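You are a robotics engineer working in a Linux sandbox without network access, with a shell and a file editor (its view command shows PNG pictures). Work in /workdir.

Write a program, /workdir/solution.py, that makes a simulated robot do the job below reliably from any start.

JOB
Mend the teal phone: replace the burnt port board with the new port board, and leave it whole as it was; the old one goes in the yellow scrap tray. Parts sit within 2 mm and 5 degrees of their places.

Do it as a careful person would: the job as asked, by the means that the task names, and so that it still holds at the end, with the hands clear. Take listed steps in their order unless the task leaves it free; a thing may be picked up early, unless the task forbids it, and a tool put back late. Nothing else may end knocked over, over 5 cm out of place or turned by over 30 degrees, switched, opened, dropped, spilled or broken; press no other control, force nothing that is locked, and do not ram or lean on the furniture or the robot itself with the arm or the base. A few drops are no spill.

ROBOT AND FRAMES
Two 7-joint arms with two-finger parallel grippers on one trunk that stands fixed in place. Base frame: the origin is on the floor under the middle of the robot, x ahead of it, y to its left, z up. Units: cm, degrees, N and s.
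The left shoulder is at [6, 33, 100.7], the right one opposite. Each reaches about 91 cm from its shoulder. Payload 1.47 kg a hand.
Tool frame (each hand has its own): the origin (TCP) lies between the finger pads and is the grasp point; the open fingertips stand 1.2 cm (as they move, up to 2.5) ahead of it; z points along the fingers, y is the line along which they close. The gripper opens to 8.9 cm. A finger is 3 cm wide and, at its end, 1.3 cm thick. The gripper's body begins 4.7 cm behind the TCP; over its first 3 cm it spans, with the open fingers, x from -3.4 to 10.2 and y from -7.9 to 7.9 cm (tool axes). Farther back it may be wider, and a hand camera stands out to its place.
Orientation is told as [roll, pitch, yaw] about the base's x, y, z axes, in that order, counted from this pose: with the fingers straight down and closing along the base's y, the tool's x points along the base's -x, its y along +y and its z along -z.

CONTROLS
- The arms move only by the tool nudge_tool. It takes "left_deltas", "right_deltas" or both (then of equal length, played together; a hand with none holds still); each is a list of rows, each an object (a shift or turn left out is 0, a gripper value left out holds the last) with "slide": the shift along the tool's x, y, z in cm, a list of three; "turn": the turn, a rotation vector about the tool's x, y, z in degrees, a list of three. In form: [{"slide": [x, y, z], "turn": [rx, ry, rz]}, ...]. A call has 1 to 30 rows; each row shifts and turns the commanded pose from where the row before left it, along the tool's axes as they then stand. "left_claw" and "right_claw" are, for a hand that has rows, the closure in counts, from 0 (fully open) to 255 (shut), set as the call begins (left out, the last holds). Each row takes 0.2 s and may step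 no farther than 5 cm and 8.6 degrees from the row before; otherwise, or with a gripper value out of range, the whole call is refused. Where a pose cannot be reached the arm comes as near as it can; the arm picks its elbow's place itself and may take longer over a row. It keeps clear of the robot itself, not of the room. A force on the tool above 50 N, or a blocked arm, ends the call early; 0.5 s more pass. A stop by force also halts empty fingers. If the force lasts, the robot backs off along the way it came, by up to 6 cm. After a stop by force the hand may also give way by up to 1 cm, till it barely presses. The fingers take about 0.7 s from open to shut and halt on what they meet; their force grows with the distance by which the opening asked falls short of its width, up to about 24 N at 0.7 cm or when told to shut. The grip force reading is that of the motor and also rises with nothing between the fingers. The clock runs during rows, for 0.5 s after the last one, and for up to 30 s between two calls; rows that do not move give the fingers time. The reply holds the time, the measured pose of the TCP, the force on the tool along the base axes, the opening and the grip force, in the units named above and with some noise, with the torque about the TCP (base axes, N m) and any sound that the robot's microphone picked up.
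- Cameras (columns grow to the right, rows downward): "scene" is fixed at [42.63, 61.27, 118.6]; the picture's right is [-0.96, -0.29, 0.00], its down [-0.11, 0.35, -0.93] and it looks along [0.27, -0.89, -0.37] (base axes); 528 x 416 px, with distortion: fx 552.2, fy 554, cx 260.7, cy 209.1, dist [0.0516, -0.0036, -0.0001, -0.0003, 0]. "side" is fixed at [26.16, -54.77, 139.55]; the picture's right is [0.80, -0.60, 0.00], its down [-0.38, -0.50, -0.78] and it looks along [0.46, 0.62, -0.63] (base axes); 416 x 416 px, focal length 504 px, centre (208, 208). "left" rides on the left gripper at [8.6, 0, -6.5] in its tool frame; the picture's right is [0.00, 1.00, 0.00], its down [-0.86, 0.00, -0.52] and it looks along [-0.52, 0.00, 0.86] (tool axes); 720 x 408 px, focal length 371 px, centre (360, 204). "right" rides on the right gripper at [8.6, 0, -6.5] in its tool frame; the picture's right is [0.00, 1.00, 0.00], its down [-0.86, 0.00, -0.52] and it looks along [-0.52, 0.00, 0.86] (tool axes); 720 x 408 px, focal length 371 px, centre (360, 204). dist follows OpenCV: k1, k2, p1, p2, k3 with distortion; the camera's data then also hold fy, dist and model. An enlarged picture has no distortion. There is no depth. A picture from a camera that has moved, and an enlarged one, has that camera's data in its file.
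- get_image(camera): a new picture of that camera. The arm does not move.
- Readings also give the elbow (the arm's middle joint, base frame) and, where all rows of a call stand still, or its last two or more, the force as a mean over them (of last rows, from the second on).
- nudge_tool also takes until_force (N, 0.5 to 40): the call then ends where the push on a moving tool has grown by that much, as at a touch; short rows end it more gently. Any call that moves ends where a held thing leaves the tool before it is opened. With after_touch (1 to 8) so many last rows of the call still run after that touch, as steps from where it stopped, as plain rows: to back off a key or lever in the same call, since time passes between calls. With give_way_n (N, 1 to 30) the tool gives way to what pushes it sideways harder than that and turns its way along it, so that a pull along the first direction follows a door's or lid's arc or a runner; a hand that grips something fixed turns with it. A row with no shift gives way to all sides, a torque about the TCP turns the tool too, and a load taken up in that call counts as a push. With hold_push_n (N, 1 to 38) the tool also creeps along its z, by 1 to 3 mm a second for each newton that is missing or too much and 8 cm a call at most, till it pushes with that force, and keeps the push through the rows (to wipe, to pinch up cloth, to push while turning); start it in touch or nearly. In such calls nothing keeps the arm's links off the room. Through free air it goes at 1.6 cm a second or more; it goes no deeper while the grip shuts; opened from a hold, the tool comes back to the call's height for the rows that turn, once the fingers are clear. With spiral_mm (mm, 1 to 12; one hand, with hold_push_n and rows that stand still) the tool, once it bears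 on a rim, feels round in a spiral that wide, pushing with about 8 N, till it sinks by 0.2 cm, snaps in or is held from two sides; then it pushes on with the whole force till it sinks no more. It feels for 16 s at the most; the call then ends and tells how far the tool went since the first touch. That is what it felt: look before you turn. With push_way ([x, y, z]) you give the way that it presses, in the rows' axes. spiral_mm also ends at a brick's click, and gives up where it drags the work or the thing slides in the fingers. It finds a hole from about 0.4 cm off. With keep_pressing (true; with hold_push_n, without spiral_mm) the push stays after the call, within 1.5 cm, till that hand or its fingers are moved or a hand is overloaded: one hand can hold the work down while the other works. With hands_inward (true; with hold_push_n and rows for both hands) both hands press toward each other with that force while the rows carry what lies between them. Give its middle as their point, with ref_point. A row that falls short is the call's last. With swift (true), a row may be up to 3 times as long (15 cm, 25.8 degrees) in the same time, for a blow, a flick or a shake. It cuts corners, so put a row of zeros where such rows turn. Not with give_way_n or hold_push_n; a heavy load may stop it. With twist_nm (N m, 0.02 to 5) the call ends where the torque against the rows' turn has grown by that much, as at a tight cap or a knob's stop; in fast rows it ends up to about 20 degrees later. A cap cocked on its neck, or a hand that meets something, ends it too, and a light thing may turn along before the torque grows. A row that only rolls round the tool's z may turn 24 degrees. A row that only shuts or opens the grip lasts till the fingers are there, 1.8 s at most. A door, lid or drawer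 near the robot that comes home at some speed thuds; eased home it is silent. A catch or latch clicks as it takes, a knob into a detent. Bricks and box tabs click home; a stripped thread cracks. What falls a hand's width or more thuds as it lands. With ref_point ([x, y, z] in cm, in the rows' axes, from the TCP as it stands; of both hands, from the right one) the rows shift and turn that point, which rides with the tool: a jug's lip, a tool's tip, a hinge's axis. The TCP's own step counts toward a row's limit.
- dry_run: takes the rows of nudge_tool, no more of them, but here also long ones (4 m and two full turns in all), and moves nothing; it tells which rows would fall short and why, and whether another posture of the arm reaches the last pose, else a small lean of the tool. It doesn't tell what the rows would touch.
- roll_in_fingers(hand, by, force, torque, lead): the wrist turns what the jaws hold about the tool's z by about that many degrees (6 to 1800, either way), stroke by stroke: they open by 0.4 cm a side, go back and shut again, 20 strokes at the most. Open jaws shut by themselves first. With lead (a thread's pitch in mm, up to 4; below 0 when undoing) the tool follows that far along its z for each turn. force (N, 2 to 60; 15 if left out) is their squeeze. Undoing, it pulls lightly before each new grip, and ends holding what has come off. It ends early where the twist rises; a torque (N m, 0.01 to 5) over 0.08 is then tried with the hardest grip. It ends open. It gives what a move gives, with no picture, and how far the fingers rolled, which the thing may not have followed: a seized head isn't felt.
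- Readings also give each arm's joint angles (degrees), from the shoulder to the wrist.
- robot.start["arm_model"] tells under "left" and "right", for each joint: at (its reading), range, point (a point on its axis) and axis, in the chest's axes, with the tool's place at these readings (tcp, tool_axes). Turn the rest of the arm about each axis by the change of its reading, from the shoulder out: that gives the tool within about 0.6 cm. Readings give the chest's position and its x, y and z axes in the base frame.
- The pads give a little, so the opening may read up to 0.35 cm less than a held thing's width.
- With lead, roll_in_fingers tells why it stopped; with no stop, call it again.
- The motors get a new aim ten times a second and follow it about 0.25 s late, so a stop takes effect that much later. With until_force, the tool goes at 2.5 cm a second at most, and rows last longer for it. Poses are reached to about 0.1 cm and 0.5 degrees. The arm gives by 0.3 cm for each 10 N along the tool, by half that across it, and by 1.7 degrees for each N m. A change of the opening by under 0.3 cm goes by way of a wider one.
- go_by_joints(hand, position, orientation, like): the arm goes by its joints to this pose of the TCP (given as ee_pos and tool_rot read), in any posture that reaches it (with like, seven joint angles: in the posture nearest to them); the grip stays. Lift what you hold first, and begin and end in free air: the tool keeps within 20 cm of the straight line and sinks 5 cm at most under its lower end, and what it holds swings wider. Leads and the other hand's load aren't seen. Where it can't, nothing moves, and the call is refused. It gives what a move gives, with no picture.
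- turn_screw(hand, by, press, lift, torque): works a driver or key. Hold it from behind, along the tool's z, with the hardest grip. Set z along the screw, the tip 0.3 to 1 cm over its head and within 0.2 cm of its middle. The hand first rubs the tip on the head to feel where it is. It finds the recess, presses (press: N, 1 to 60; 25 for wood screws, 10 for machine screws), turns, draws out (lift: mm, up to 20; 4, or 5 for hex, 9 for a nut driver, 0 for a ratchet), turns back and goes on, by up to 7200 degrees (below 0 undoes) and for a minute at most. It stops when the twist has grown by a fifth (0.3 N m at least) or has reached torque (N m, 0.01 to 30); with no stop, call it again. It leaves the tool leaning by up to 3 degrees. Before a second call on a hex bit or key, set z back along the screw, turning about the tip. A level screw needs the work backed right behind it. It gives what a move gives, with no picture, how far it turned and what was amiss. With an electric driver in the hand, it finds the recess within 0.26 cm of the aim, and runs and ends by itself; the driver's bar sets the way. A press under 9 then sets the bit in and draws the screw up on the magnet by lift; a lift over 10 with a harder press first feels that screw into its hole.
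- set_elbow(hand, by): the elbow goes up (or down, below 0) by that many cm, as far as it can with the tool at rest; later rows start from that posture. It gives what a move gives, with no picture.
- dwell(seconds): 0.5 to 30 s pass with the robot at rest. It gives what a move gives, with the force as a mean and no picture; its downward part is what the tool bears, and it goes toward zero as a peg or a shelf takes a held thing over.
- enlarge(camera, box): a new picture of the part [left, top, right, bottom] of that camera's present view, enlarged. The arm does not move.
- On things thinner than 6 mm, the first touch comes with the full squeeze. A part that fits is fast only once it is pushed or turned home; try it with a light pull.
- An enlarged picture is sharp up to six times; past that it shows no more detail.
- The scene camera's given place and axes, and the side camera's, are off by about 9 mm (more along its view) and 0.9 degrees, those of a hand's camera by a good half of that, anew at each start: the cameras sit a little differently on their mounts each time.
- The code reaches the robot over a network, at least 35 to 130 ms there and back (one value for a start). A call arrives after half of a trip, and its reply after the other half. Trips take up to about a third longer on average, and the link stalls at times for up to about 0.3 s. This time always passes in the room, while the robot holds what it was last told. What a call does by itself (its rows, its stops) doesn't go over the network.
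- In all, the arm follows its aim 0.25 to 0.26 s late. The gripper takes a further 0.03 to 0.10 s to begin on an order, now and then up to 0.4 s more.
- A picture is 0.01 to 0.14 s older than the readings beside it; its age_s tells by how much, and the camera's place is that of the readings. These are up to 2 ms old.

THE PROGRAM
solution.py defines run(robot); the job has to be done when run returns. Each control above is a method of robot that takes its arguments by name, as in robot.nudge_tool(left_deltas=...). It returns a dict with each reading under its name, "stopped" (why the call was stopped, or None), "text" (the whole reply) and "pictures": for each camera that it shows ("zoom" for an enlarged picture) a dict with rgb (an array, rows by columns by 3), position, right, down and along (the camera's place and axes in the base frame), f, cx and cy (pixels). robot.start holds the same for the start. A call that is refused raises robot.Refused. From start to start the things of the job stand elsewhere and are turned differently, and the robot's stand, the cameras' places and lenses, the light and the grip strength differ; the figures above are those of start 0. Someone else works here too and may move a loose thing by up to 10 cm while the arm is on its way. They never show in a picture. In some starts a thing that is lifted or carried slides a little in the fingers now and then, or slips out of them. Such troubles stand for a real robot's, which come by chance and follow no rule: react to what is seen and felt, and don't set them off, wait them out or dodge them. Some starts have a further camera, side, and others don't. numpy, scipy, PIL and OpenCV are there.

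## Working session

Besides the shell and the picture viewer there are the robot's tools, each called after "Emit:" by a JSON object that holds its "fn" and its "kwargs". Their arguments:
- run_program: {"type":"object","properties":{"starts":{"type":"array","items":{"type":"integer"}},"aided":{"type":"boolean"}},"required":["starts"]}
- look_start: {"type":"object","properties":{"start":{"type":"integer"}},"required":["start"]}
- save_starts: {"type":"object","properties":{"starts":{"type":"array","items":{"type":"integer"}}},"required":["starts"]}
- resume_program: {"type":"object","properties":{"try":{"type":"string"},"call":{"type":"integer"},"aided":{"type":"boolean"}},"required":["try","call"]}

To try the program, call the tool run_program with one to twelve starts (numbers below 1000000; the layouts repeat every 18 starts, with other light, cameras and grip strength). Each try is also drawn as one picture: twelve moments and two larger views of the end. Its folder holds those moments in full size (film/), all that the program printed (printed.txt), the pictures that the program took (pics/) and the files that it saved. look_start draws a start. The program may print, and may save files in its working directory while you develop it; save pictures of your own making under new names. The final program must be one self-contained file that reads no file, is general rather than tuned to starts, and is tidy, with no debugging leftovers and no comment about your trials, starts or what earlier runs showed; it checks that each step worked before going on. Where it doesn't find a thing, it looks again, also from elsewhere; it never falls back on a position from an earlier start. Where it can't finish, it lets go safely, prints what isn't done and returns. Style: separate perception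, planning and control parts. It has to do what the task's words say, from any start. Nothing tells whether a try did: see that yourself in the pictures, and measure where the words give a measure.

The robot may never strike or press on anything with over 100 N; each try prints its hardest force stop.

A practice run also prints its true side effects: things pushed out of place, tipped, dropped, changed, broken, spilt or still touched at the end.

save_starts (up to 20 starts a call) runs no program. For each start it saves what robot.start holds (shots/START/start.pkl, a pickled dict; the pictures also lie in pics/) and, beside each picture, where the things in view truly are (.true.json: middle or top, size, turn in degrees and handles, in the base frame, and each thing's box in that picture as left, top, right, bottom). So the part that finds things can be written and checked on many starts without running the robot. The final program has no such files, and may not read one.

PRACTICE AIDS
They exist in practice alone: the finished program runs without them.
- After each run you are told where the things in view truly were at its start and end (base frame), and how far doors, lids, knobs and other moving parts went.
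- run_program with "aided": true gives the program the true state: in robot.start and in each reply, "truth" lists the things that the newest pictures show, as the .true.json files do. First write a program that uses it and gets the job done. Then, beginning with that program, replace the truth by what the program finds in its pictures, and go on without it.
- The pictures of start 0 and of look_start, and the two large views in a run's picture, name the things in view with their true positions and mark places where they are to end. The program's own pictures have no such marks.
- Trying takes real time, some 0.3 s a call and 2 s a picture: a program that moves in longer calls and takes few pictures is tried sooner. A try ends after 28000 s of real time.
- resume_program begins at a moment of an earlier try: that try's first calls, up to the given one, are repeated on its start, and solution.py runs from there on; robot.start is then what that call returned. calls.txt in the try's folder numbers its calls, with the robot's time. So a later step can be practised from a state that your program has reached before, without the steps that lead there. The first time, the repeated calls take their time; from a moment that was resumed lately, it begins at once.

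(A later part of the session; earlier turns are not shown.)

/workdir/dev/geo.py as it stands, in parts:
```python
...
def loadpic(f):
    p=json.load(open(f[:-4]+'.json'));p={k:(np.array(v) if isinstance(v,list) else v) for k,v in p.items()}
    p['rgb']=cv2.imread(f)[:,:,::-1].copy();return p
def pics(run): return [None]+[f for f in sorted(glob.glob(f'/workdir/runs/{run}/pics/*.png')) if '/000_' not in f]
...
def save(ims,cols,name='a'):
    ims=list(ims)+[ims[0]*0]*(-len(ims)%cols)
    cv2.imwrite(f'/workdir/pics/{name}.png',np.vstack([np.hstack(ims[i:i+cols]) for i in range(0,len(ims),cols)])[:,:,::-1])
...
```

```bash
cd /workdir; cat src/30_perception.py
```

```text
# ======================================================================
# Perception
# ======================================================================

LIKELY, SURE = 0.45, 0.65
LEANS = ((22, 0), (-22, 0), (0, 18), (0, -18))


class Eye:
    """How far a hand camera truly sits from its given place."""

    LEEWAY = (0.5,) * 6

    def __init__(self):
        self.error = np.zeros(6)
        self.calibrated = False


class View:
    """One picture of a hand camera."""

    def __init__(self, picture, tool, eye, opening):
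        self.tool, self.mount = tool, tool @ CAMERA_MOUNT
        self.eye, self.focal = eye, picture["f"]
        self.centre = np.array([picture["cx"], picture["cy"]]) - 0.5
        self.rgb = cv2.GaussianBlur(np.asarray(picture["rgb"], np.float32), (0, 0), 0.7)
        self.size = np.array(self.rgb.shape[1::-1])
        self.fingers = finger_boxes(opening - 0.1, opening, margin=0.2)
        self.open_part = np.ones(self.rgb.shape[:2], np.float32)
        for box in self.fingers:
            corners, _ = self.project(self.tool, list(itertools.product(*box.T)))
            cv2.fillConvexPoly(self.open_part, cv2.convexHull(corners.astype(np.int32)), 0)

    @property
    def camera(self):
        return nudged(self.mount, self.eye.error)

    def project(self, frame, points):
        """The pixels and depths of points given in a frame."""
        seen = apply(inverse(self.camera) @ frame, points)
        depth = np.maximum(seen[..., 2], 1.0)
        return self.centre + self.focal * seen[..., :2] / depth[..., None], depth

    def shows(self, frame, points, border=3):
        """Which points lie in the picture and not behind a finger."""
        pixels, _ = self.project(frame, points)
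        to_tool = inverse(self.tool)
        hidden = screened(apply(to_tool @ frame, points), (to_tool @ self.camera)[:3, 3], self.fingers)
        return ((pixels > border) & (pixels < self.size - 1 - border)).all(1) & ~hidden


def sample(image, pixels, beyond=cv2.BORDER_REPLICATE):
    """The image's values at rows and columns of pixels."""
    return cv2.remap(image, pixels.astype(np.float32), None, cv2.INTER_LINEAR, borderMode=beyond)


Edges = namedtuple("Edges", "view index planes found")


def find_edges(view, shape, place, span):
    """Looks for each of the shape's edge points up to span (cm) to either side of where it is expected.

    An edge that is found gives a plane through the camera, in which that point has to lie.
    """
    index = shape.edges_seen_from((inverse(place) @ view.camera)[:3, 3])
    index = index[view.shows(place, shape.points[index], border=8)]
    if not len(index):
        return Edges(view, index, np.zeros((0, 3)), np.zeros(0, bool))
    points, outward = shape.points[index], shape.outward[index]
    pixels, depth = view.project(place, points)
    along = view.project(place, points + 0.1 * np.cross(UP, outward))[0] - pixels
    normals = along[:, ::-1] * (1, -1) / (np.linalg.norm(along, axis=1, keepdims=True) + 1e-9)
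    inward = np.where(shape.printed[index], 0, shape.face[index])[:, None] * UP + outward
    normals *= -np.sign(((view.project(place, points - 0.1 * inward)[0] - pixels) * normals).sum(1))[:, None]
    reach = max(3.0, span * view.focal / depth.mean())
    offsets = np.arange(-math.ceil(reach) - 5, math.ceil(reach) + 6)
    profile = sample(view.rgb, pixels[:, None] + offsets[:, None] * normals[:, None])
    shades = shade(profile)
    unlike = np.linalg.norm(shades - shape.shades[index][:, None], axis=2)
    inner, outer = unlike[:, 2:-8], unlike[:, 8:-2]
    step = np.linalg.norm(shades[:, 7:-3] - shades[:, 3:-7], axis=2)
    score = step * np.exp(-(inner / 0.55) ** 2) * np.clip((outer - inner) / 0.15 + 0.3, 0, 1)
    best = np.argmax(score * np.exp(-0.5 * (offsets[5:-5] / reach) ** 2), axis=1)
    rows = np.arange(len(index))
    window = best[:, None] + np.arange(2, 9)
    slope = np.linalg.norm(np.diff(profile[rows[:, None], window], axis=1), axis=2) ** 2 + 1e-6
    shift = (slope * (offsets[window[:, :-1]] + 0.5)).sum(1) / slope.sum(1)
    planes = np.c_[normals, -(((pixels - view.centre) * normals).sum(1) + shift) / view.focal]
    return Edges(view, index, planes, score[rows, best] > 0.06)


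def edge_gaps(edges, shape, place):
    """How far each edge point is from its plane, and how that changes as the place or the camera is nudged."""
    to_camera = inverse(edges.view.camera) @ place
    points = shape.points[edges.index]
    seen, planes = apply(to_camera, points), edges.planes @ to_camera[:3, :3]
    slopes = np.c_[planes, np.radians(np.cross(points, planes)),
                   -edges.planes, -np.radians(np.cross(seen, edges.planes))]
    return (seen * edges.planes).sum(1), slopes


Fit = namedtuple("Fit", "place quality")
FREE = (3, 3, 3, 30, 30, 30)
LEVEL = (3, 3, 3, 0.01, 0.01, 30)
LYING = (3, 3, 0.01, 0.01, 0.01, 30)


def align(shape, place, guess, sets, scales, leeway, calibrate):
    """Moves the shape, and with calibrate the camera too, till its edge points lie in their planes."""
    eye = sets[0].view.eye
    firmness = 1 / np.r_[leeway, eye.LEEWAY if calibrate else np.full(6, 1e-6)] ** 2
    found = np.concatenate([edges.found for edges in sets])
    for scale in scales:
        gaps, slopes = map(np.concatenate, zip(*(edge_gaps(edges, shape, place) for edges in sets)))
        weighted = slopes.T * found * (scale / (scale ** 2 + gaps ** 2)) ** 2
        offset = np.r_[difference(guess, place), eye.error * calibrate]
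        change = -np.linalg.solve(weighted @ slopes + np.diag(firmness), weighted @ gaps + firmness * offset)
        place = nudged(place, change[:6])
        eye.error = eye.error + change[6:] * calibrate
    weights = np.concatenate([shape.weights[edges.index] for edges in sets])
    return Fit(place, float(weights @ (found & (np.abs(gaps) < 2 * scales[-1])) / (weights.sum() + 2)))


def fit(shape, guess, views, leeway=FREE, span=None, calibrate=False):
    """Where the views show the shape, up to span from the guess; the quality is the share of edges that agree.

    leeway tells how far it may lie from the guess, along and about its own axes.
    """
    best = Fit(guess, 0.0)
    for reach in np.geomspace(span or 0.25 + 0.1 * shape.radius, 0.06 + 0.007 * shape.radius, 4):
        sets = [find_edges(view, shape, best.place, reach) for view in views]
        best = align(shape, best.place, guess, sets, reach / np.array([2, 3, 4]), leeway, calibrate)
    return best


def either_way_round(shape, guesses, views, leeway=FREE):
    """The best fit from any of the guesses, each also tried turned end for end."""
    fits = [fit(shape, nudged(guess, (0, 0, 0, 0, 0, yaw)), views, leeway) for guess in guesses for yaw in (0, 180)]
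    return max(fits, key=lambda found: found.quality, default=Fit(None, 0.0))


def identify(shape, views, guess, heights):
    """How the shape lies in close views: as guessed, or else anywhere near, either side up or leaning."""
    best = either_way_round(shape, [guess], views)
    if best.quality < SURE:
        guesses = [place for flipped in (False, True)
                   for place, _ in scan(shape, views, guess[:3, 3], 3, heights, (flipped,))[:1]]
        guesses += [nudged(place, (0, 0, 0, *lean, 0)) for place in guesses for lean in LEANS]
        best = max(best, either_way_round(shape, guesses, views), key=lambda found: found.quality)
    level = levelled(best.place)
    if norm(difference(best.place, level)[3:]) < 1 + 4 / shape.radius:
        return fit(shape, level, views, LEVEL, span=0.15)
    return best


def calibrate_eye(shape, views, guess):
    """Finds the camera's true mount, and the shape's place, from views of a level shape from all round."""
    sets = []
    for view in views:
        own = either_way_round(shape, scan(shape, [view], guess[:3, 3], 3, [shape.lowest(guess)])[:1] + [guess], [view])
        if own.quality > LIKELY:
            sets.append(find_edges(view, shape, own.place, 0.1))
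    if len(sets) < 4:
        return Fit(guess, 0.0)
    guess = levelled(own.place if own.quality > LIKELY else guess)
    place = align(shape, guess, guess, sets, np.geomspace(2, 0.03, 10), LEVEL, True).place
    return fit(shape, levelled(place), views, LEVEL, span=0.15, calibrate=True)


def ground_grid(centre, reach, cell, height):
    """Points of a level square, in rows along y and columns along x."""
    steps = np.arange(-(count := round(reach / cell)), count + 1) * cell
    return np.stack(np.broadcast_arrays(centre[0] + steps, centre[1] + steps[:, None], height), -1)


def top_view(view, grid):
    """The shades that a view shows at a grid's points, and where it shows any."""
    pixels, _ = view.project(np.eye(4), grid)
    return shade(sample(view.rgb, pixels)), sample(view.open_part, pixels, cv2.BORDER_CONSTANT) > 0.9


def likeness(shape, views, grid):
    """For each of the shape's colours, how much each point of the grid looks like it in the views."""
    total, count = 0.0, 0.1
    for shades, shown in (top_view(view, grid) for view in views):
        unlike = np.square(shades - shade(shape.colours)[:, None, None]).sum(3)
        total, count = total + np.exp(-unlike / 0.35 ** 2) * shown, count + shown
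    return (total / count).astype(np.float32)


def match(layers, stencil, yaw):
    """How well the stencil, turned by yaw, matches at each point: the main colour must, the others should."""
    half = len(stencil) // 2
    spin = cv2.getRotationMatrix2D((half, half), -yaw, 1)
    main, *others = (cv2.filter2D(layer, -1, cv2.warpAffine(weights, spin, weights.shape),
                                  borderType=cv2.BORDER_CONSTANT)
                     for layer, weights in zip(layers, np.moveaxis(stencil, 2, 0)) if weights.any())
    return main * (0.4 + 0.6 * (sum(others) if others else 0.5))


Candidate = namedtuple("Candidate", "place score")


def scan(shape, views, centre, reach, heights, flips=(False,)):
    """Where, by its colours, the shape may lie level with its foot at one of the heights; the likeliest first."""
    cell, yaws, found = shape.radius / 10, range(0, 360, 12), []
    for flipped, height in itertools.product(flips, heights):
        top = shape.high[2] - shape.blocks[0].z[0] if flipped else shape.blocks[0].z[1]
        grid = ground_grid(centre, reach + shape.radius, cell, height + top)
        layers, stencil = likeness(shape, views, grid), shape.stencil(cell, flipped)
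        scores = np.array([match(layers, stencil, yaw) for yaw in yaws])
        best = scores.max(0)
        for row, column in np.argwhere((best == ndimage.maximum_filter(best, 11)) & (best > 0.08)):
            place = flat(*grid[row, column, :2], height, yaws[scores[:, row, column].argmax()])
            found.append(Candidate(place @ shape.side_up(flipped), best[row, column]))
    kept = []
    for candidate in sorted(found, key=lambda candidate: -candidate.score)[:100]:
        if all(norm(candidate.place[:2, 3] - other.place[:2, 3]) > shape.radius for other in kept):
            kept.append(candidate)
    return kept


class Mat:
    """Which parts of the work mat round the phone are bare."""

    CELL = 0.5

    def __init__(self, phone, level):
        self.grid = ground_grid(phone[:3, 3], 36, self.CELL, level)
        self.near = np.linalg.norm(self.grid[..., :2] - phone[:2, 3], axis=2) < 15
        self.bare = np.zeros(self.near.shape, bool)

    def update(self, views):
        seen, bare = np.zeros((2, *self.bare.shape), bool)
        for shades, shown in (top_view(view, self.grid) for view in views):
            if (shown & self.near).sum() > self.near.sum() / 3:
                unlike = (shades - np.median(shades[shown & self.near], axis=0)) * (1, 1, 0.4)
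                seen, bare = seen | shown, bare | shown & (np.linalg.norm(unlike, axis=2) < 0.22)
        self.bare = np.where(seen, bare, self.bare)
```

```bash
cd /workdir; cat src/40_planning.py src/50_control.py
```

```text
# ======================================================================
# Planning
# ======================================================================

FINGER_GAP = 0.5
Grip = namedtuple("Grip", "in_hand width cost")
Target = namedtuple("Target", "place cost")
Transfer = namedtuple("Transfer", "arm grip target")


class Bench:
    """Where the phone and the loose things were last seen."""

    def __init__(self, phone):
        self.phone, self.level = phone, phone[2, 3] - PHONE_HEIGHT
        self.places = {part: self.seat(part) for part in (COVER, BATTERY, FRAME, BURNT_BOARD)}
        self.mat = Mat(phone, self.level)

    def seat(self, part):
        return self.phone @ SEATS[part]

    def obstacles(self, but=None):
        """The boxes of everything but one thing, each set with its frame; the table comes first."""
        table = (flat(0, 0, self.level), np.array([[(0, -200, -10), (200, 200, 0)]], float))
        return [table, (self.phone, PHONE.boxes)] + [(place, TRAY_WALLS if thing is TRAY else thing.boxes)
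                                                     for thing, place in self.places.items() if thing is not but]

    def is_clear(self, frame, boxes, but):
        return not any(boxes_meet(frame, boxes, *obstacle) for obstacle in self.obstacles(but))

    def safe_height(self, but=None):
        """The height above which a thing may be carried anywhere."""
        tops = [apply(place, thing.corners)[:, 2].max() for thing, place in self.places.items() if thing is not but]
        return max(tops + [self.phone[2, 3] + PHONE.high[2]]) + 0.6

    def room(self, but):
        """For each cell of the mat, how far it is from anything else."""
        bare, grid = self.mat.bare.copy(), self.mat.grid
        for place, boxes in self.obstacles(but)[1:]:
            local = apply(inverse(levelled(place)), grid)[..., :2]
            bare &= ((local < boxes[:, 0, :2].min(0)) | (local > boxes[:, 1, :2].max(0))).any(2)
        return ndimage.distance_transform_edt(np.pad(bare, 1))[1:-1, 1:-1] * Mat.CELL


def viewpoint(arm, point, distance, yaw, slant):
    """A pose from which the hand's camera sees the point clear of the fingers, or None.

    It is the one within reach that is nearest to the yaw and to the slant of the line of sight that are asked for.
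    """
    options = itertools.product(range(30, 301, 15), range(-10, 41, 10))
    for yaw, slant in sorted(options, key=lambda option: abs(option[0] - yaw) + 3 * abs(option[1] - slant)):
        rotation = turn(UP * arm.sign * yaw) @ turn((0, SIGHT_ANGLE - slant, 0)) @ FINGERS_DOWN
        sight = turn((0, -SIGHT_ANGLE, 0)) @ UP
        tool = pose(point - rotation @ (distance * sight + CAMERA_MOUNT[:3, 3]), rotation)
        if arm.slack(tool) > 1.5:
            return tool
    return None


def grips(part, flipped, pitches=(0, 7, -7), rolls=(0, 4, -4, 10, -10)):
    """The ways to hold a part; each is a list of the same grip at lesser and lesser depth."""
    face = pose(UP * part.high[2]) if flipped else pose(rotation=FINGERS_DOWN)
    for (rank, hold), yaw, pitch, roll in itertools.product(enumerate(part.holds), (0, 180), pitches, rolls):
        foot = pose((hold.x, hold.y, 0)) @ face @ flat(0, 0, 0, hold.yaw + yaw)
        corner = FINGER_HALF_WIDTH * np.clip(pitch / 30, -1, 1)
        sunk = (FINGER_HALF_WIDTH - abs(corner)) * abs(math.sin(math.radians(pitch)))
        tips = pose(rotation=turn((roll, 0, 0)) @ turn((0, pitch, 0))) @ pose((corner, 0, -tip_reach(hold.width)))
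        cost = 6 * (rank > 0) + rank + abs(pitch) + 2 * abs(roll)
        yield [Grip(inverse(foot @ pose(-UP * (rise + sunk)) @ tips), hold.width, cost + 30 * rise)
               for rise in np.arange(0.07, part.high[2] / 2 + 0.01, 0.07)]


def grip_cost(bench, arm, part, place, grip):
    """How awkward it is to hold the part so at this place; infinite where it can't be done."""
    tool = place @ inverse(grip.in_hand)
    slack, widths = arm.slack(tool), (grip.width, grip.width + 2 * FINGER_GAP)
    if slack < 0.3 or not bench.is_clear(tool, np.r_[finger_boxes(*widths), GRIPPER_BODY], part):
        return math.inf
    return 4 * max(0, 3 - slack) + 8 * (not bench.is_clear(tool, finger_boxes(*widths, margin=0.3), part))


def pick_ups(bench, arms, part, options):
    """The grips by which the part can be taken where it lies, with their costs; arms gives each arm's own cost."""
    place = bench.places[part]
    for (arm, arm_cost), depths in itertools.product(arms.items(), options):
        if arm.slack(place @ inverse(depths[0].in_hand)) > 0:
            for grip in depths:
                if (cost := grip_cost(bench, arm, part, place, grip)) < math.inf:
                    yield arm_cost + grip.cost + cost, arm, grip
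                    break


def best_transfer(bench, part, pick_ups, targets):
    """The cheapest way to move the part to one of the targets in one go, or None."""
    best, lowest = None, math.inf
    for (pick_cost, arm, grip), target in sorted(itertools.product(pick_ups, targets),
                                                 key=lambda pair: pair[0][0] + pair[1].cost):
        if pick_cost + target.cost >= lowest:
            break
        yaws = [arm.wound(yaw_and_lean(place @ inverse(grip.in_hand))[0])
                for place in (bench.places[part], target.place)]
        cost = pick_cost + target.cost + 0.04 * abs(yaws[1] - yaws[0])
        if cost < lowest and (cost := cost + grip_cost(bench, arm, part, target.place, grip)) < lowest:
            best, lowest = Transfer(arm, grip, target.place), cost
    return best


def mat_spots(bench, part, yaws):
    """Places on the bare mat with room for the part and the fingers, the same side up as it lies now."""
    place, room, hold = bench.places[part], bench.room(part), part.holds[0]
    half = part.high[:2] + np.abs(turn(UP * hold.yaw)[:2, 1]) * (FINGER_GAP + FINGER_THICKNESS)
    cells = ground_grid((0, 0), norm(half), Mat.CELL, 0)
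    side_up = pose(UP * part.high[2], FINGERS_DOWN) if place[2, 2] < 0 else np.eye(4)
    for yaw in yaws:
        footprint = (np.abs(cells @ turn(UP * yaw))[..., :2] <= half).all(2)
        margins = ndimage.minimum_filter(room, footprint=footprint, mode="constant")[::3, ::3]
        for point, margin in zip(bench.mat.grid[::3, ::3][margins > 0.6], margins[margins > 0.6]):
            yield Target(flat(*point, yaw) @ side_up, norm(point[:2] - place[:2, 3]) + 2.5 * max(0, 3 - margin))


def within_reach(arm, part, *places):
    """Whether the arm easily reaches the part's best hold, with one and the same grip, at all the places."""
    return any(all(arm.slack(place @ inverse(depths[0].in_hand)) > 2 for place in places)
               for depths in itertools.islice(grips(part, places[0][2, 2] < 0, [0], [0]), 2))


def cheapest(targets, condition, count=60):
    return list(itertools.islice(filter(condition, sorted(targets, key=lambda target: target.cost)), count))


def relay_spots(bench, arms, part, able, goals):
    """Places on the mat that one of the able arms reaches, and from which any arm can go on to a goal."""
    spots = [Target(spot.place, spot.cost + norm(spot.place[:2, 3] - goals[0].place[:2, 3]))
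             for spot in mat_spots(bench, part, range(0, 360, 45))]
    return cheapest(spots, lambda spot: any(within_reach(arm, part, spot.place) for arm in able) and any(
        within_reach(arm, part, spot.place, goal.place) for arm in arms for goal in goals))


class Aside:
    """The goal of lying flat on the mat."""

    press, exact = 3, False

    def __init__(self, bench, part):
        self.bench, self.part = bench, part

    def is_met(self):
        place = self.bench.places[self.part]
        return tilt_of(place) < 3 and abs(place[2, 3] - self.bench.level) < 0.25

    def targets(self, arms):
        yaw = yaw_of(self.bench.phone)
        spots = [Target(spot.place, spot.cost + 3 * (turned != 0))
                 for turned in (0, 90, -90) for spot in mat_spots(self.bench, self.part, [yaw + turned])]
        seat = self.bench.seat(self.part)
        return cheapest(spots, lambda spot: any(within_reach(arm, self.part, spot.place, seat) for arm in arms))


class InTray(Aside):
    """The goal of lying in the scrap tray."""

    def is_met(self):
        corners = apply(inverse(self.bench.places[TRAY]) @ self.bench.places[self.part], self.part.corners)
        return (np.abs(corners[:, :2]) < TRAY.high[:2] - 0.1).all() and corners[:, 2].min() < TRAY_FLOOR + 0.3

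    def targets(self, arms):
        flipped = self.bench.places[self.part][2, 2] < 0
        side_up = pose(UP * self.part.high[2], FINGERS_DOWN) if flipped else np.eye(4)
        return [Target(self.bench.places[TRAY] @ flat(x, y, TRAY_FLOOR, yaw) @ side_up, 3 * math.hypot(x, y))
                for x, y in ((0, 0), (1.5, 0), (-1.5, 0), (0, 0.8), (0, -0.8)) for yaw in range(0, 360, 45)]


class InSeat(Aside):
    """The goal of sitting in its place in the phone."""

    exact = True

    def __init__(self, bench, part):
        super().__init__(bench, part)
        self.press = 4 if part is NEW_BOARD else 9

    def is_met(self):
        miss = difference(self.bench.seat(self.part), self.bench.places[self.part])
        return (np.abs(miss) < (0.13, 0.13, 0.1, 2.5, 2.5, 3)).all()

    def targets(self, arms):
        return [Target(self.bench.seat(self.part), 0)]


def plan_transfer(bench, arms, part, goal):
    """The next move of the part: to its goal, or else to a place on the mat from which that is in reach."""
    options = list(grips(part, bench.places[part][2, 2] < 0))
    ways = sorted(pick_ups(bench, arms, part, options), key=lambda way: way[0])[:24]
    able = {arm for _, arm, _ in ways}
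    targets = goal.targets(able)
    if not targets:
        return None
    return (best_transfer(bench, part, ways, targets)
            or best_transfer(bench, part, ways, relay_spots(bench, arms, part, able, targets[:8])))


# ======================================================================
# Control
# ======================================================================

class Setback(Exception):
    """A step went wrong in a way that a fresh look and another attempt may put right."""


class Hand:
    """Moves one hand and keeps track of the pose that it was last told to take."""

    READY = (52, 20, 100, 90), (45, 20, -25, 110, 10, 65, -75)
    PARKED = (38, 38, 103, 90), (5, -10, -10, 120, 0, 70, -90)

    def __init__(self, robot, side):
        self.robot, self.side = robot, side
        self.arm, self.eye = Arm(robot.start, side), Eye()
        self.reply = robot.start
        self.aim = self.pose
        self.held_width = None
        self.clicked = False

    def reading(self, name):
        return self.reply[f"{self.side}_{name}"]

    @property
    def pose(self):
        angles = Rotation.from_euler("xyz", self.reading("tool_rot"), degrees=True)
        return pose(self.reading("ee_pos"), angles.as_matrix() @ FINGERS_DOWN)

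    @property
    def opening(self):
        return self.reading("gripper_width")

    def steps(self, start, end, speed):
        """The poses of the rows that lead from start to end, at 0.2 s a row."""
        (yaw0, lean0), (yaw1, lean1) = yaw_and_lean(start), yaw_and_lean(end)
        yaw0, yaw1 = self.arm.wound(yaw0), self.arm.wound(yaw1)
        way = end[:3, 3] - start[:3, 3]
        count = max(1, math.ceil(max(5 * norm(way) / speed, (abs(yaw1 - yaw0) + norm(lean1 - lean0)) / 8.2)))
        return [pose(start[:3, 3] + way * share,
                     tool_rotation(yaw0 + (yaw1 - yaw0) * share, lean0 + (lean1 - lean0) * share))
                for share in np.arange(1, count + 1) / count]

    def move(self, *targets, speed=20.0, rest=0, opening=None, **options):
        """Goes through the targets; tells whether the move was ended by a touch."""
        path = [self.aim]
        for target in targets:
            path += self.steps(path[-1], target, speed)
        path += [path[-1]] * rest
        if opening is not None:
            options[f"{self.side}_claw"] = round(float(np.interp(opening, OPENINGS, CLAW_COUNTS)))
        return any(self.play(path[first:first + 31], options) for first in range(0, len(path) - 1, 30))

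    def play(self, path, options):
        changes = [difference(a, b) for a, b in zip(path, path[1:])]
        rows = [{"slide": change[:3].tolist(), "turn": change[3:].tolist()} for change in changes]
        self.reply = self.robot.nudge_tool(**{f"{self.side}_deltas": rows}, **options)
        text, stopped = self.reply["text"], self.reply["stopped"] or ""
        heard = " ".join(line for line in text.splitlines() if line.startswith("heard"))
        self.clicked |= "snap" in heard or "click" in heard
        touched = "row's line" in stopped
        if touched:
            way = unit(path[-1][:3, 3] - path[0][:3, 3])
            self.aim = shifted(path[0], way * (way @ (self.pose[:3, 3] - path[0][:3, 3])))
        else:
            self.aim = self.pose if stopped or "out of reach" in text else path[-1]
        if self.held_width and (self.opening < self.held_width - 0.2 or "left the tool" in stopped):
            self.held_width = None
            raise Setback("the part slipped out of the fingers")
        if not touched and (stopped or "out of reach" in text):
            raise Setback(stopped or f"the {self.side} hand fell short")
        return touched

    def go_to(self, station):
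        """Goes by the joints to one of the two poses in free air, in a posture that is good to go on from."""
        (x, y, z, yaw), posture = station
        target = pose((x, self.arm.sign * y, z), tool_rotation(self.arm.sign * yaw))
        self.reply = self.robot.go_by_joints(hand=self.side, position=target[:3, 3].tolist(),
                                             orientation=[0, 0, self.arm.sign * yaw], like=list(posture))
        self.aim = self.pose
        if self.reply["stopped"]:
            raise Setback(self.reply["stopped"])

    def trust_reading(self, share):
        """In free air, moves the tracked aim toward where the hand is measured to be."""
        self.aim = nudged(self.aim, share * difference(self.aim, self.pose))

    def settle(self, target, tolerance):
        """Goes to the target and corrects what is missed sideways, till that is within the tolerance."""
        for _ in range(8):
            if self.move(target, speed=1.5, until_force=4):
                return
            miss = difference(target, self.pose)
            if norm(miss[:2]) < tolerance and abs(miss[2]) < 0.08 and norm(miss[3:]) < 0.5:
                return
            self.trust_reading(0.55)

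    def rise(self, height, **options):
        self.move(shifted(self.aim, UP * max(height, 0)), **options)

    def squeeze(self, width):
        """Grips a thing of that width; small things more gently."""
        self.move(rest=3, opening=width - (0.4 if width < 2 else 0.8))
        if abs(self.opening - width) > 0.22 or self.reading("gripper_force") < 3:
            self.release(width)
            raise Setback("the fingers missed the part")
        self.held_width, self.clicked = self.opening, False

    def release(self, width):
        self.held_width = None
        self.move(rest=3, opening=width + 2 * FINGER_GAP)

    def look(self, point=None, radius=math.inf):
        """A picture, enlarged so that it just holds the radius round the point."""
        if point is not None:
            x, y, depth = apply(inverse(nudged(self.pose @ CAMERA_MOUNT, self.eye.error)), point)
            lens = self.robot.start["pictures"][self.side]
            size = np.array(lens["rgb"].shape[1::-1])
            share = max(2 * lens["f"] * radius / depth / size[1], 1 / 6)
            if share < 0.9:
                middle = np.array([lens["cx"], lens["cy"]]) + lens["f"] * np.array([x, y]) / depth
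                corner = np.clip(middle - size * share / 2, 0, size * (1 - share))
                box = np.r_[corner, corner + size * share].round().astype(int).tolist()
                return View(self.robot.enlarge(camera=self.side, box=box)["pictures"]["zoom"], self.eye, self.opening)
        return View(self.robot.get_image(camera=self.side)["pictures"][self.side], self.eye, self.opening)
```

```bash
cd /workdir; cat src/90_job.py; cat dev/log.py dev/full.sh dev/mk.sh
```

```text
# ======================================================================
# The job
# ======================================================================

class Unfinished(Exception):
    """The job can't be taken further."""


class Repair:
    """Takes the phone apart, swaps its port board and puts it together again."""

    ATTEMPTS = 14
    ROUND_TRIP = ((45, 30, 1), (90, 0, 0.75), (135, 35, 0.8), (195, 5, 1), (240, 35, 0.75), (285, 10, 1))

    def __init__(self, robot):
        self.robot = robot
        self.hands = [Hand(robot, side) for side in ("left", "right")]
        self.hand = None
        self.bench = None
        self.dropped = set()

    # Looking

    def use(self, hand):
        """Makes this the working hand, with the other one out of its way."""
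        if hand is not self.hand:
            other, = (other for other in self.hands if other is not hand)
            if other is self.hand:
                other.rise(Hand.READY[0][2] - 8 - other.aim[2, 3])
            other.go_to(Hand.PARKED)
            hand.go_to(Hand.READY)
            self.hand = hand

    def use_hand_for(self, *points, slack=0.0):
        """Keeps to the working hand if it reaches the points, else takes the one that reaches them best."""
        def reach(hand):
            return min(hand.arm.slack(pose(point, tool_rotation(180))) for point in points)
        if self.hand is None or reach(self.hand) < slack:
            self.use(max(self.hands, key=reach))

    def view_from(self, point, distance, yaw, slant, radius=math.inf):
        """A list of one picture of the point; an empty one if no such view is within reach."""
        tool = viewpoint(self.hand.arm, point, distance, yaw, slant)
        if tool is None:
            return []
        self.hand.move(tool, rest=1, opening=WIDE_OPEN)
        return [self.hand.look(point, radius)]

    def overview(self, point, distance):
        self.use_hand_for(point, slack=-8)
        return [view for side in (-1, 1) for view in self.view_from(point + (0, side * distance / 5, 0), distance, 180, 0)]

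    def heights(self, thing, rough):
        """The heights at which a thing's foot may lie."""
        if self.bench is None:
            return [rough]
        return self.bench.level + (np.zeros(1) if thing is TRAY else np.array([0, 1.2, 2.3]))

    def examine(self, thing, guess):
        """Looks closely at a guessed place; gives the thing's exact place, or None if it isn't there."""
        centre = thing.centre(guess)
        self.use_hand_for(centre, slack=-2)
        distance, eye = 15 + 1.1 * thing.radius, self.hand.eye
        if not eye.calibrated and thing is not TRAY:
            views = [view for yaw, slant, share in self.ROUND_TRIP
                     for view in self.view_from(centre, distance / share * 0.95, yaw, slant, thing.radius + 2)]
            found = calibrate_eye(thing, views, guess)
            eye.calibrated = found.quality > LIKELY
            eye.error *= eye.calibrated
        else:
            yaw = np.clip(abs(self.hand.arm.wound(yaw_and_lean(self.hand.aim)[0])), 60, 270)
            views = [view for aside, slant in ((-25, 30), (0, 0), (25, 30))
                     for view in self.view_from(centre, distance, yaw + aside, slant, thing.radius + 1)]
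            found = identify(thing, views, guess, self.heights(thing, guess[2, 3])) if views else Fit(guess, 0)
        return found.place if found.quality > LIKELY else None

    def search(self, thing, pictures, heights):
        """Goes through sets of wide pictures, each with its middle and reach, till the thing is found."""
        for views, centre, reach in pictures:
            for guess in scan(thing, views, centre, reach, heights)[:3]:
                if (place := self.examine(thing, guess)) is not None:
                    return place
        raise Unfinished(f"the {thing.name} was not found")

    def lookouts(self, first):
        """Wide pictures of one place, and then of the whole bench."""
        yield self.overview(first, 26), first, 14
        for x, y in itertools.product((62, 50), (0, -22, 22)):
            point = np.array([x, y, first[2]])
            yield self.overview(point, 33), point, 22

    def locate(self, thing):
        """Brings a thing's place up to date, looking where it was last and then farther off."""
        last = self.bench.places[thing]
        place = None if thing in self.dropped else self.examine(thing, last)
        if place is None:
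            first = np.r_[last[:2, 3], self.bench.level]
            place = self.search(thing, self.lookouts(first), self.heights(thing, None))
        self.bench.places[thing] = place
        self.dropped.discard(thing)

    def survey_mat(self):
        self.bench.mat.update(views := self.overview(self.bench.phone[:3, 3] + (2, 0, -PHONE_HEIGHT), 33))
        return views

    def find_everything(self):
        views = [View(self.robot.start["pictures"][hand.side], hand.eye, hand.opening) for hand in self.hands]
        ahead = np.array([62.0, 0, 75])
        pictures = itertools.chain([(views, ahead, 30)], self.lookouts(ahead))
        self.bench = Bench(levelled(self.search(COVER, pictures, np.arange(64, 88, 3))))
        views, centre = self.survey_mat(), self.bench.phone[:3, 3]
        for thing in (TRAY, NEW_BOARD):
            pictures = itertools.chain([(views, centre, 36)], self.lookouts(centre + (0, -22, -PHONE_HEIGHT)))
            self.bench.places[thing] = self.search(thing, pictures, self.heights(thing, None)[:2])
        self.bench.places[REST] = shifted(levelled(self.bench.places[NEW_BOARD]), -UP * REST.high[2])

    # Handling

    def overhead(self, part, tool, in_hand):
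        """The tool's pose raised so that the part and the fingers pass over everything."""
        lowest = min(part.lowest(tool @ in_hand), tool[2, 3] - max(TIP_REACHES))
        return shifted(tool, UP * max(self.bench.safe_height(part) - lowest, 1.0))

    def take(self, part, grip):
        hand, tool = self.hand, self.bench.places[part] @ inverse(grip.in_hand)
        above = shifted(self.overhead(part, tool, grip.in_hand), UP * 0.8)
        hand.move(shifted(above, UP * 2), above, opening=grip.width + 2 * FINGER_GAP)
        hand.settle(shifted(tool, UP * (part.high[2] + 0.1)), 0.05)
        hand.settle(tool, 0.08)
        if hand.pose[2, 3] > tool[2, 3] + 0.15:
            raise Setback(f"the fingers met something beside the {part.name}")
        hand.squeeze(grip.width)
        in_hand = inverse(hand.pose) @ self.bench.places[part]
        change = difference(inverse(grip.in_hand), inverse(in_hand))
        return pose(-change[:3] * (1, 0, 1)) @ grip.in_hand

    def measure_in_hand(self, part, in_hand):
        hand = self.hand
        expected = hand.pose @ in_hand
        view, across = hand.look(part.centre(expected), part.radius + 0.5), np.abs(in_hand[1, :3])
        found = fit(part, expected, [view], np.r_[0.5 - 0.4 * across, 0.5 + 8 * across])
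        return found, fit(part, expected, [view], np.r_[0.5, 0.5, 0.01, 0.1, 0.1, 1], span=0.25)

    def put(self, part, in_hand, target, goal):
        hand = self.hand
        tool = target @ inverse(in_hand)
        hand.move(self.overhead(part, hand.aim, in_hand), speed=3)
        hand.move(self.overhead(part, tool, in_hand), speed=14)
        if goal.exact:
            hand.move(shifted(tool, UP * (part.high[2] + 0.2)), speed=3, rest=1)
            loose, tight = self.measure_in_hand(part, in_hand)
            found = tight if tight.quality > loose.quality - 0.1 else loose
            if found.quality > LIKELY / 2:
                in_hand = inverse(hand.pose) @ found.place
            tool = target @ inverse(in_hand)
            hand.settle(shifted(tool, UP * 0.8 * part.high[2]), 0.035)
        else:
            hand.move(shifted(tool, UP * 0.4), speed=2.5, until_force=3)
        hand.move(shifted(tool, -UP * 0.35), speed=0.6, until_force=goal.press)
        self.bench.places[part] = target
        hand.release(hand.held_width)
        hand.move(shifted(self.overhead(part, hand.aim, in_hand), UP * 2), speed=6)

    def transfer(self, part, plan, goal):
        in_hand = self.take(part, plan.grip)
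        try:
            self.put(part, in_hand, plan.target, goal)
        except Setback:
            self.bench.places[part] = self.hand.pose @ in_hand
            self.dropped.add(part)
            raise

    def let_go(self):
        """Sets down whatever the working hand holds and takes the hand up."""
        hand = self.hand
        if hand.held_width:
            with contextlib.suppress(Setback):
                hand.move(shifted(hand.aim, UP * (self.bench.level - hand.aim[2, 3])), speed=2, until_force=3)
            hand.release(hand.opening)
        with contextlib.suppress(Setback):
            hand.rise(4, speed=6)

    def bring(self, part, goal):
        """Moves the part till it is seen at its goal."""
        seen = False
        for _ in range(self.ATTEMPTS):
            try:
                if not seen and not InSeat(self.bench, part).is_met() or part in self.dropped:
                    self.locate(part)
                if isinstance(goal, InTray):
                    self.locate(TRAY)
                if goal.is_met():
                    return
                if type(goal) is Aside:
                    self.survey_mat()
                arms = {hand.arm: 15 * (hand is not self.hand) for hand in self.hands}
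                plan = plan_transfer(self.bench, arms, part, goal)
                if plan is None:
                    raise Unfinished(f"no way was found to move the {part.name}")
                if plan.arm is not self.hand.arm:
                    self.use(next(hand for hand in self.hands if hand.arm is plan.arm))
                    continue
                final = any(plan.target is target.place or np.allclose(plan.target, target.place) for target in goal.targets([plan.arm]))
                self.transfer(part, plan, goal if final else Aside(self.bench, part))
                self.locate(part)
                seen = True
            except Setback as setback:
                seen = False
                self.let_go()
        raise Unfinished(f"the {part.name} did not get to its place")

    def run(self):
        self.find_everything()
        for part in (COVER, BATTERY, FRAME):
            self.bring(part, Aside(self.bench, part))
        self.bring(BURNT_BOARD, InTray(self.bench, BURNT_BOARD))
        for part in (NEW_BOARD, FRAME, BATTERY, COVER):
            self.bring(part, InSeat(self.bench, part))


def run(robot):
    try:
        Repair(robot).run()
    except Unfinished as reason:
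        print(f"Not done: {reason}.")


# ---- development log
import time as _time
np.set_printoptions(suppress=True,precision=2,linewidth=200)
_LOG=open('log.txt','w');_S={'pic':0,'truth':{},'clock':0,'calls':0}
NAMES={'cover':'teal back cover','battery':'orange phone battery','frame':'grey speaker frame','new board':'new port board','burnt board':'burnt port board','scrap tray':'yellow scrap tray'}
def log(*a,loud=False):
    print('%6.1f c%d p%d'%(_S['clock'],_S['calls'],_S['pic']),*a,file=_LOG,flush=True)
    if loud: print('%.0f'%_S['clock'],*a)
def ps(p): return 'None' if p is None else '%s y%.1f t%.1f'%(p[:3,3],yaw_of(p),tilt_of(p))
def tr(thing):
    t=_S['truth'].get(NAMES.get(thing.name));return ' TRUE %s y%d t%d'%(t['centre'],t['yaw'],t['tilt']) if t else ''
class _Spy:
    def __init__(s,r): s.r=r;s.start=r.start;s.Refused=r.Refused
    def __getattr__(s,n):
        def f(**k):
            r=getattr(s.r,n)(**k);_S['calls']+=1;_S['pic']+=len(r.get('pictures') or {});_S['clock']=r.get('clock',_S['clock'])
            for t in r.get('truth',[]): _S['truth'][t['name']]=t
            h=[l for l in r['text'].splitlines() if l.startswith('heard')]
            if n in('nudge_tool','go_by_joints'):
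                sd='left' if 'left_deltas' in k or k.get('hand')=='left' else 'right'
                log('    .',sd[0],len(k.get(sd+'_deltas',[])),r[sd+'_ee_pos'],r[sd+'_tool_rot'],'F',r[sd+'_wrist_force'],'w',r[sd+'_gripper_width'],r[sd+'_gripper_force'],(r['stopped'] or '')[:60],*h)
            return r
        return f
def _wrap(owner,name,say):
    f=owner[name] if isinstance(owner,dict) else getattr(owner,name)
    def g(*a,**k):
        t=_time.process_time()
        try: r=f(*a,**k)
        except Setback as e:
            if not hasattr(e,'said'): e.said=1;log('SETBACK in',name,e,loud=True)
            raise
        s=say(r,*a,**k)
        if s: log(name,s,'(%.1fs)'%(_time.process_time()-t))
        return r
    owner.__setitem__(name,g) if isinstance(owner,dict) else setattr(owner,name,g)
_G=globals()
_wrap(_G,'identify',lambda r,s,v,*a:'%s q%.2f %s eye %s%s'%(s.name,r.quality,ps(r.place),v[0].eye.error.round(3).tolist(),tr(s)))
_wrap(_G,'calibrate_eye',lambda r,s,v,*a:'%s n%d q%.2f %s eye %s%s'%(s.name,len(v),r.quality,ps(r.place),v[0].eye.error.round(3).tolist(),tr(s)))
_wrap(_G,'scan',lambda r,s,v,c,reach,*a:reach>3 and '%s %d %s'%(s.name,len(r),' | '.join(map(ps,r[:3]))))
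_wrap(_G,'plan_transfer',lambda r,b,a,p,g:'%s %s '%(p.name,type(g).__name__)+('%s cost %.0f tool %s -> %s'%(r.arm.side,r.grip.cost,(b.places[p]@inverse(r.grip.in_hand))[:3,3],ps(r.target)) if r else 'NONE'))
_wrap(Repair,'measure_in_hand',lambda r,s,p,ih:' '.join('q%.2f %s'%(f.quality,difference(s.hand.pose@ih,f.place)) for f in r))
_wrap(Repair,'bring',lambda r,s,p,g:'DONE %s %s %s'%(p.name,type(g).__name__,difference(s.bench.seat(p),s.bench.places[p]) if g.exact else ''))
for _n in ('take','put','locate'): _wrap(Repair,_n,lambda *a,**k:None)
_run=run
def run(robot): _run(_Spy(robot))
#!/bin/bash
# the whole program with the development log, plus stdin if given "-"
cd /workdir
cat src/*.py dev/log.py $1 > solution.py
#!/bin/bash
# all sources but the job, plus helpers, plus stdin
cd /workdir
cat $(ls src/*.py | grep -v 90_) dev/dbg.py - > solution.py
```

```bash
cd /workdir; cat dev/geo.py dev/t7.py dev/lay.py dev/dbg.py; python dev/lay.py; ls runs | tail -30; ls shots/0 shots/0/pics
```

```text
import json,glob,sys,pickle,time
for f in sorted(glob.glob('/workdir/src/[1-4]*.py')): exec(open(f).read())
np.set_printoptions(suppress=True,precision=3,linewidth=170)
def loadpic(f):
    p=json.load(open(f[:-4]+'.json'));p={k:(np.array(v) if isinstance(v,list) else v) for k,v in p.items()}
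    p['rgb']=cv2.imread(f)[:,:,::-1].copy();return p
def pics(run): return [None]+[f for f in sorted(glob.glob(f'/workdir/runs/{run}/pics/*.png')) if '/000_' not in f]
def draw(v,shape,place,span=.1):
    e=find_edges(v,shape,place,span);im=np.ascontiguousarray(v.rgb.astype('u1'))
    px=v.project(place,shape.points[e.index])[0];g=edge_gaps(e,shape,place)[0]
    for p,f,d in zip(px,e.found,g): cv2.circle(im,(int(p[0]*16),int(p[1]*16)),24,(0,255,0) if f and abs(d)<.03 else ((255,255,0) if f else (255,0,255)),-1,cv2.LINE_AA,4)
    return im
def save(ims,cols,name='a'):
    ims=list(ims)+[ims[0]*0]*(-len(ims)%cols)
    cv2.imwrite(f'/workdir/pics/{name}.png',np.vstack([np.hstack(ims[i:i+cols]) for i in range(0,len(ims),cols)])[:,:,::-1])
def dims(shape,pairs,span=.12):
    "refit each block's faces; pairs = (view, place)"
    rows=[]
    for v,place in pairs:
        e=find_edges(v,shape,place,span);g,J=edge_gaps(e,shape,place)
        rows+=[(i,gg,j[:3],f) for i,gg,j,f in zip(e.index,g,J,e.found)]
    owner=np.concatenate([np.full(len(outline(B,min(.3,shape.radius/16))[0])*(1+(B.z[0]!=B.z[1])),b) for b,B in enumerate(shape.blocks)])
    for b,B in enumerate(shape.blocks):
        A=[];y=[];n=0
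        for i,g,j,f in rows:
            if owner[i]!=b: continue
            n+=1
            if not f: continue
            a=np.zeros(6);o=shape.outward[i];ax=int(abs(o[1])>.5);a[2*ax+int(o[ax]>0)]=j[ax];a[4+int(shape.face[i]>0)]=j[2];A.append(a);y.append(-g)
        if not A: continue
        A=np.array(A);y=np.array(y);x=np.zeros(6)
        for s in (.1,.05,.03,.02,.02):
            w=s*s/(s*s+(A@x-y)**2)**2;x=np.linalg.solve(A.T*w@A+np.eye(6)/.05**2,A.T*w@y)
        print('  ',b,(np.array(B[:3]).ravel()+x).round(3),'d',x.round(2),'found %.2f in %.2f res %.3f'%(len(y)/n,(abs(A@x-y)<.03).sum()/n,np.median(abs(A@x-y))))
def campose(p):
    u,_,vt=np.linalg.svd(np.c_[p['right'],p['down'],p['along']]);return pose(p['position'],u@vt)
def GV(f,eye,op=8.9):
    p=loadpic(f) if isinstance(f,str) else f
    return View(p,campose(p)@inverse(CAMERA_MOUNT),eye,op)
def EYE(*e):
    y=Eye();y.error=np.array(e,float);return y
def ps(p): return '%s y%.0f t%.0f'%(p[:3,3].round(2),yaw_of(p),tilt_of(p))
from geo import *
P=pics('024_start12');Q=pics('025_start38');eR=EYE(-0.499,0.463,0.758,-0.107,0.047,-0.189);eL=EYE(-0.48,0.03,-0.4,-0.114,-0.637,0.444)
for fs,e in (((P[54],P[55]),eR),((P[65],P[66]),eR),((Q[7],Q[8]),eL)):
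    vs=[GV(f,e) for f in fs]
    for S in (NEW_BOARD,BURNT_BOARD,COVER,FRAME,BATTERY,TRAY):
        t=time.time();c=scan(S,vs,(58,0),25,[74.2,75.4,76.5],(False,True)[:1+(S.radius<3)])
        print(S.name,' | '.join('%.2f %s'%(k.score,ps(k.place)) for k in c[:3]),'%.1fs'%(time.time()-t))
import json,glob
for n in range(18):
    tr={}
    for f in glob.glob(f'/workdir/shots/{n}/pics/*.true.json'):
        for t in json.load(open(f))['things']: tr[t['name']]=t
    print(n,*['%s %s %d'%(k[:4],tr[k]['centre'][:2],tr[k]['yaw']) if k in tr else '-' for k in ('teal back cover','new port board','yellow scrap tray')],tr['new port board']['centre'][2] if 'new port board' in tr else '')
import pickle
def truth(r): return {t['name']:t for t in r.get('truth',[])}
def tt(robot,side,*names):
    r=robot.get_image(camera=side)
    return ' '.join('%s %s y%d t%d;'%(t['name'].split()[-1],t['centre'],t['yaw'],t['tilt']) for t in r.get('truth',[]) if 'centre' in t and any(n in t['name'] for n in names))
def T(x,y,z,yaw,lean=(0,0,0)): return pose((x,y,z),tool_rotation(yaw,lean))
def show(h,tag=''):
    print(tag,'t',h.reply['clock'],'aim',h.aim[:3,3].round(2),'p',h.reading('ee_pos'),h.reading('tool_rot'),'F',h.reading('wrist_force'),'w',h.opening,h.reading('gripper_force'),h.sounds);h.sounds=''
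def lookpose(P,dist,yaw,tilt,up=12):
    R=turn(UP*yaw)@turn((0,-tilt,0))@FINGERS_DOWN;a=math.radians(31.15-up)
    return pose(np.array(P)-dist*(R@[-math.sin(a),0,math.cos(a)])-R@CAMERA_MOUNT[:3,3],R)
DATA=[]
def shot(h,P,w,tag):
    c=apply(inverse(h.pose@CAMERA_MOUNT),P);u,v=360+371*c[0]/c[2],204+371*c[1]/c[2];hh=w*408/720
    l=np.clip(u-w/2,0,720-w);t=np.clip(v-hh/2,0,408-hh)
    r=h.robot.enlarge(camera=h.side,box=[int(l),int(t),int(l+w),int(t+hh)])
    DATA.append(dict(tag=tag,side=h.side,pic=r['pictures']['zoom'],tool=h.pose,opening=h.opening))
def dump(): pickle.dump(DATA,open('data.pkl','wb'))
0 teal [63.0, -4.0] -90 new  [69.6, -25.6] 27 yell [72.3, 1.7] -1 75.6
1 teal [58.0, 6.0] -90 new  [53.3, -13.3] -11 yell [63.7, -7.1] 43 75.6
2 teal [53.0, 6.0] -90 new  [52.7, -10.6] 7 yell [65.5, -13.0] -90 75.6
3 teal [68.0, 6.0] -90 new  [63.6, -13.1] -7 yell [73.5, -8.8] -148 75.6
4 teal [68.0, 16.0] -90 new  [66.8, 0.6] -7 - 75.6
5 teal [68.0, 6.0] -90 new  [62.2, -13.7] 25 yell [72.7, -10.1] 97 75.6
6 teal [68.0, 1.0] -90 new  [61.0, -20.5] 23 yell [74.6, -12.2] -158 75.6
7 teal [58.0, -4.0] -90 new  [65.5, -31.4] -12 yell [65.2, -18.1] 34 75.6
8 teal [58.0, 1.0] -90 new  [52.8, -11.1] 21 yell [70.5, -18.0] -90 75.6
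9 teal [63.0, 1.0] -90 new  [70.3, -5.2] 23 yell [75.5, -18.0] -90 75.6
10 teal [68.0, 6.0] -90 new  [77.1, -13.0] -21 yell [74.4, 18.3] -52 75.6
11 teal [58.0, 11.0] -90 new  [64.6, -17.3] -9 - 75.6
12 teal [58.0, 1.0] -90 new  [50.4, -12.7] -1 yell [64.1, -18.0] -8 75.6
13 teal [68.0, 11.0] -90 new  [70.3, -13.1] -39 - 75.6
14 teal [58.0, -4.0] -90 new  [59.0, -26.9] -17 yell [67.8, -3.8] 142 75.6
15 teal [58.0, 11.0] -90 new  [55.6, -3.9] -27 yell [70.5, -8.0] -90 75.6
16 teal [63.0, 1.0] -90 new  [60.9, -20.8] 12 yell [75.5, -18.0] -90 75.6
17 teal [63.0, 11.0] -90 new  [60.8, -6.7] -32 - 75.6
003_start0
004_start2
005_start2
006_start2
007_start2
008_start2
009_start2
010_start2
011_start2
012_start2
013_start1
013_start12
013_start14
013_start2
013_start20
013_start8
014_start14
014_start20
014_start8
015_start12
016_start12
017_start12
018_start12
019_start12
020_start12
021_start12
022_start12
023_start12
024_start12
025_start38
shots/0:
pics
start.pkl

shots/0/pics:
000_left.json
000_left.png
000_left.true.json
000_right.json
000_right.png
000_right.true.json
000_scene.json
000_scene.png
000_scene.true.json
000_side.json
000_side.png
000_side.true.json
```

View /workdir/start0/pics/000_side.png

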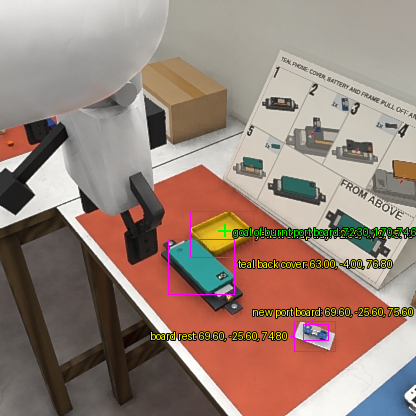

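View /workdir/start0/pics/000_right.png

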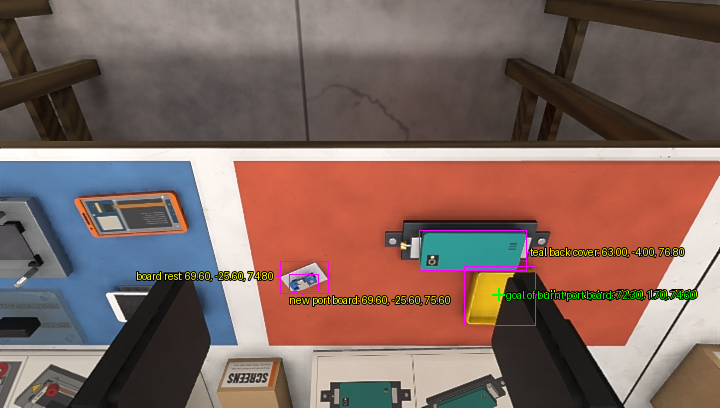

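```bash
cd /workdir/dev; cat > t8.py <<'E'
from geo import *
P=pics('024_start12');Q=pics('025_start38')
ims=[loadpic(f)['rgb'] for f in (P[54],P[65],Q[7],Q[8])]
save(ims,2)
E
python t8.py; cat ../shots/0/pics/000_right.true.json | head -c 900; cat ../runs/025_start38/solution.py | sed -n '/^def aimed/,$p'
```

```text
{"time_s": 0.0, "things": [{"name": "new port board", "centre": [69.6, -25.6, 75.6], "size": [1.6, 3.8, 0.4], "yaw": 27.0, "tilt": 0, "foot_top_z": [75.4, 75.8], "box": [289, 274, 318, 291]}, {"name": "teal back cover", "centre": [63.0, -4.0, 76.8], "size": [12.4, 5.8, 0.8], "yaw": -90.0, "tilt": 0, "foot_top_z": [76.4, 77.2], "box": [419, 230, 526, 270]}, {"name": "scrap", "top": [72.3, 1.7, 74.6], "size": [9.4, 7.4], "yaw": -1.0}, {"name": "yellow scrap tray", "centre": [72.3, 1.7, 75.1], "size": [10.0, 8.0, 1.8], "yaw": -1.0, "tilt": 0, "foot_top_z": [74.2, 76.0], "box": [464, 266, 535, 325]}, {"name": "board rest", "centre": [69.6, -25.6, 74.8], "size": [5.8, 3.4, 1.2], "yaw": -63.0, "tilt": 0, "foot_top_z": [74.2, 75.4], "box": [280, 261, 328, 293]}]}def aimed(point,distance,yaw,slant,up=22,side=0,sign=1):
    R=turn(UP*sign*yaw)@turn((0,up-slant,0))@FINGERS_DOWN
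    sight=turn((0,-up,0))@turn((side,0,0))@UP
    return pose(point-R@(distance*sight+CAMERA_MOUNT[:3,3]),R)
def collect(s,tag,c,radius,specs):
    h=s.hand
    for sp in specs:
        t=aimed(c,*sp,sign=h.arm.sign)
        if h.arm.slack(t)<1 or t[2,3]<c[2]+3.2: continue
        try: h.move(t,rest=1,opening=WIDE_OPEN)
        except Setback: continue
        h.look(c,radius);SET.append((tag,h.side,_S['pic'],h.pose))
    pickle.dump(SET,open('set.pkl','wb'))
ROUND=lambda d:[(d+(k%3)*2,y,sl) for k,y in enumerate(range(30,301,45)) for sl in ((3,38),(38,3))[k%2]]
def myrun(s):
    s.use(s.hands[0]);s.use_hand_for=lambda *a,**k:None
    s.find_everything();b=s.bench;c=b.phone[:3,3]+UP*.5
    collect(s,'wide',c,math.inf,[(d,y,sl,up,sd) for y,(d,sl,up,sd) in zip(range(30,301,18),itertools.cycle([(16,25,15,0),(28,10,40,20),(14,40,40,0),(24,0,12,-25),(20,30,38,0),(30,25,15,25),(16,5,20,0)]))])
    collect(s,'cover',c,7.5,ROUND(21))
    collect(s,'new',NEW_BOARD.centre(b.places[NEW_BOARD]),2.8,ROUND(16)+[(13,y,42,42) for y in (90,180,270)])
    collect(s,'tray',TRAY.centre(b.places[TRAY]),7.5,ROUND(21)[::2])
    s.bring(COVER,Aside(b,COVER));collect(s,'battery',c,6.5,ROUND(19))
    s.bring(BATTERY,Aside(b,BATTERY));collect(s,'frame',c,7.2,ROUND(20))
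    s.bring(FRAME,Aside(b,FRAME));collect(s,'chassis',c,10.5,ROUND(23));collect(s,'burnt',BURNT_BOARD.centre(b.seat(BURNT_BOARD)),3,ROUND(16))
Repair.run=myrun
```

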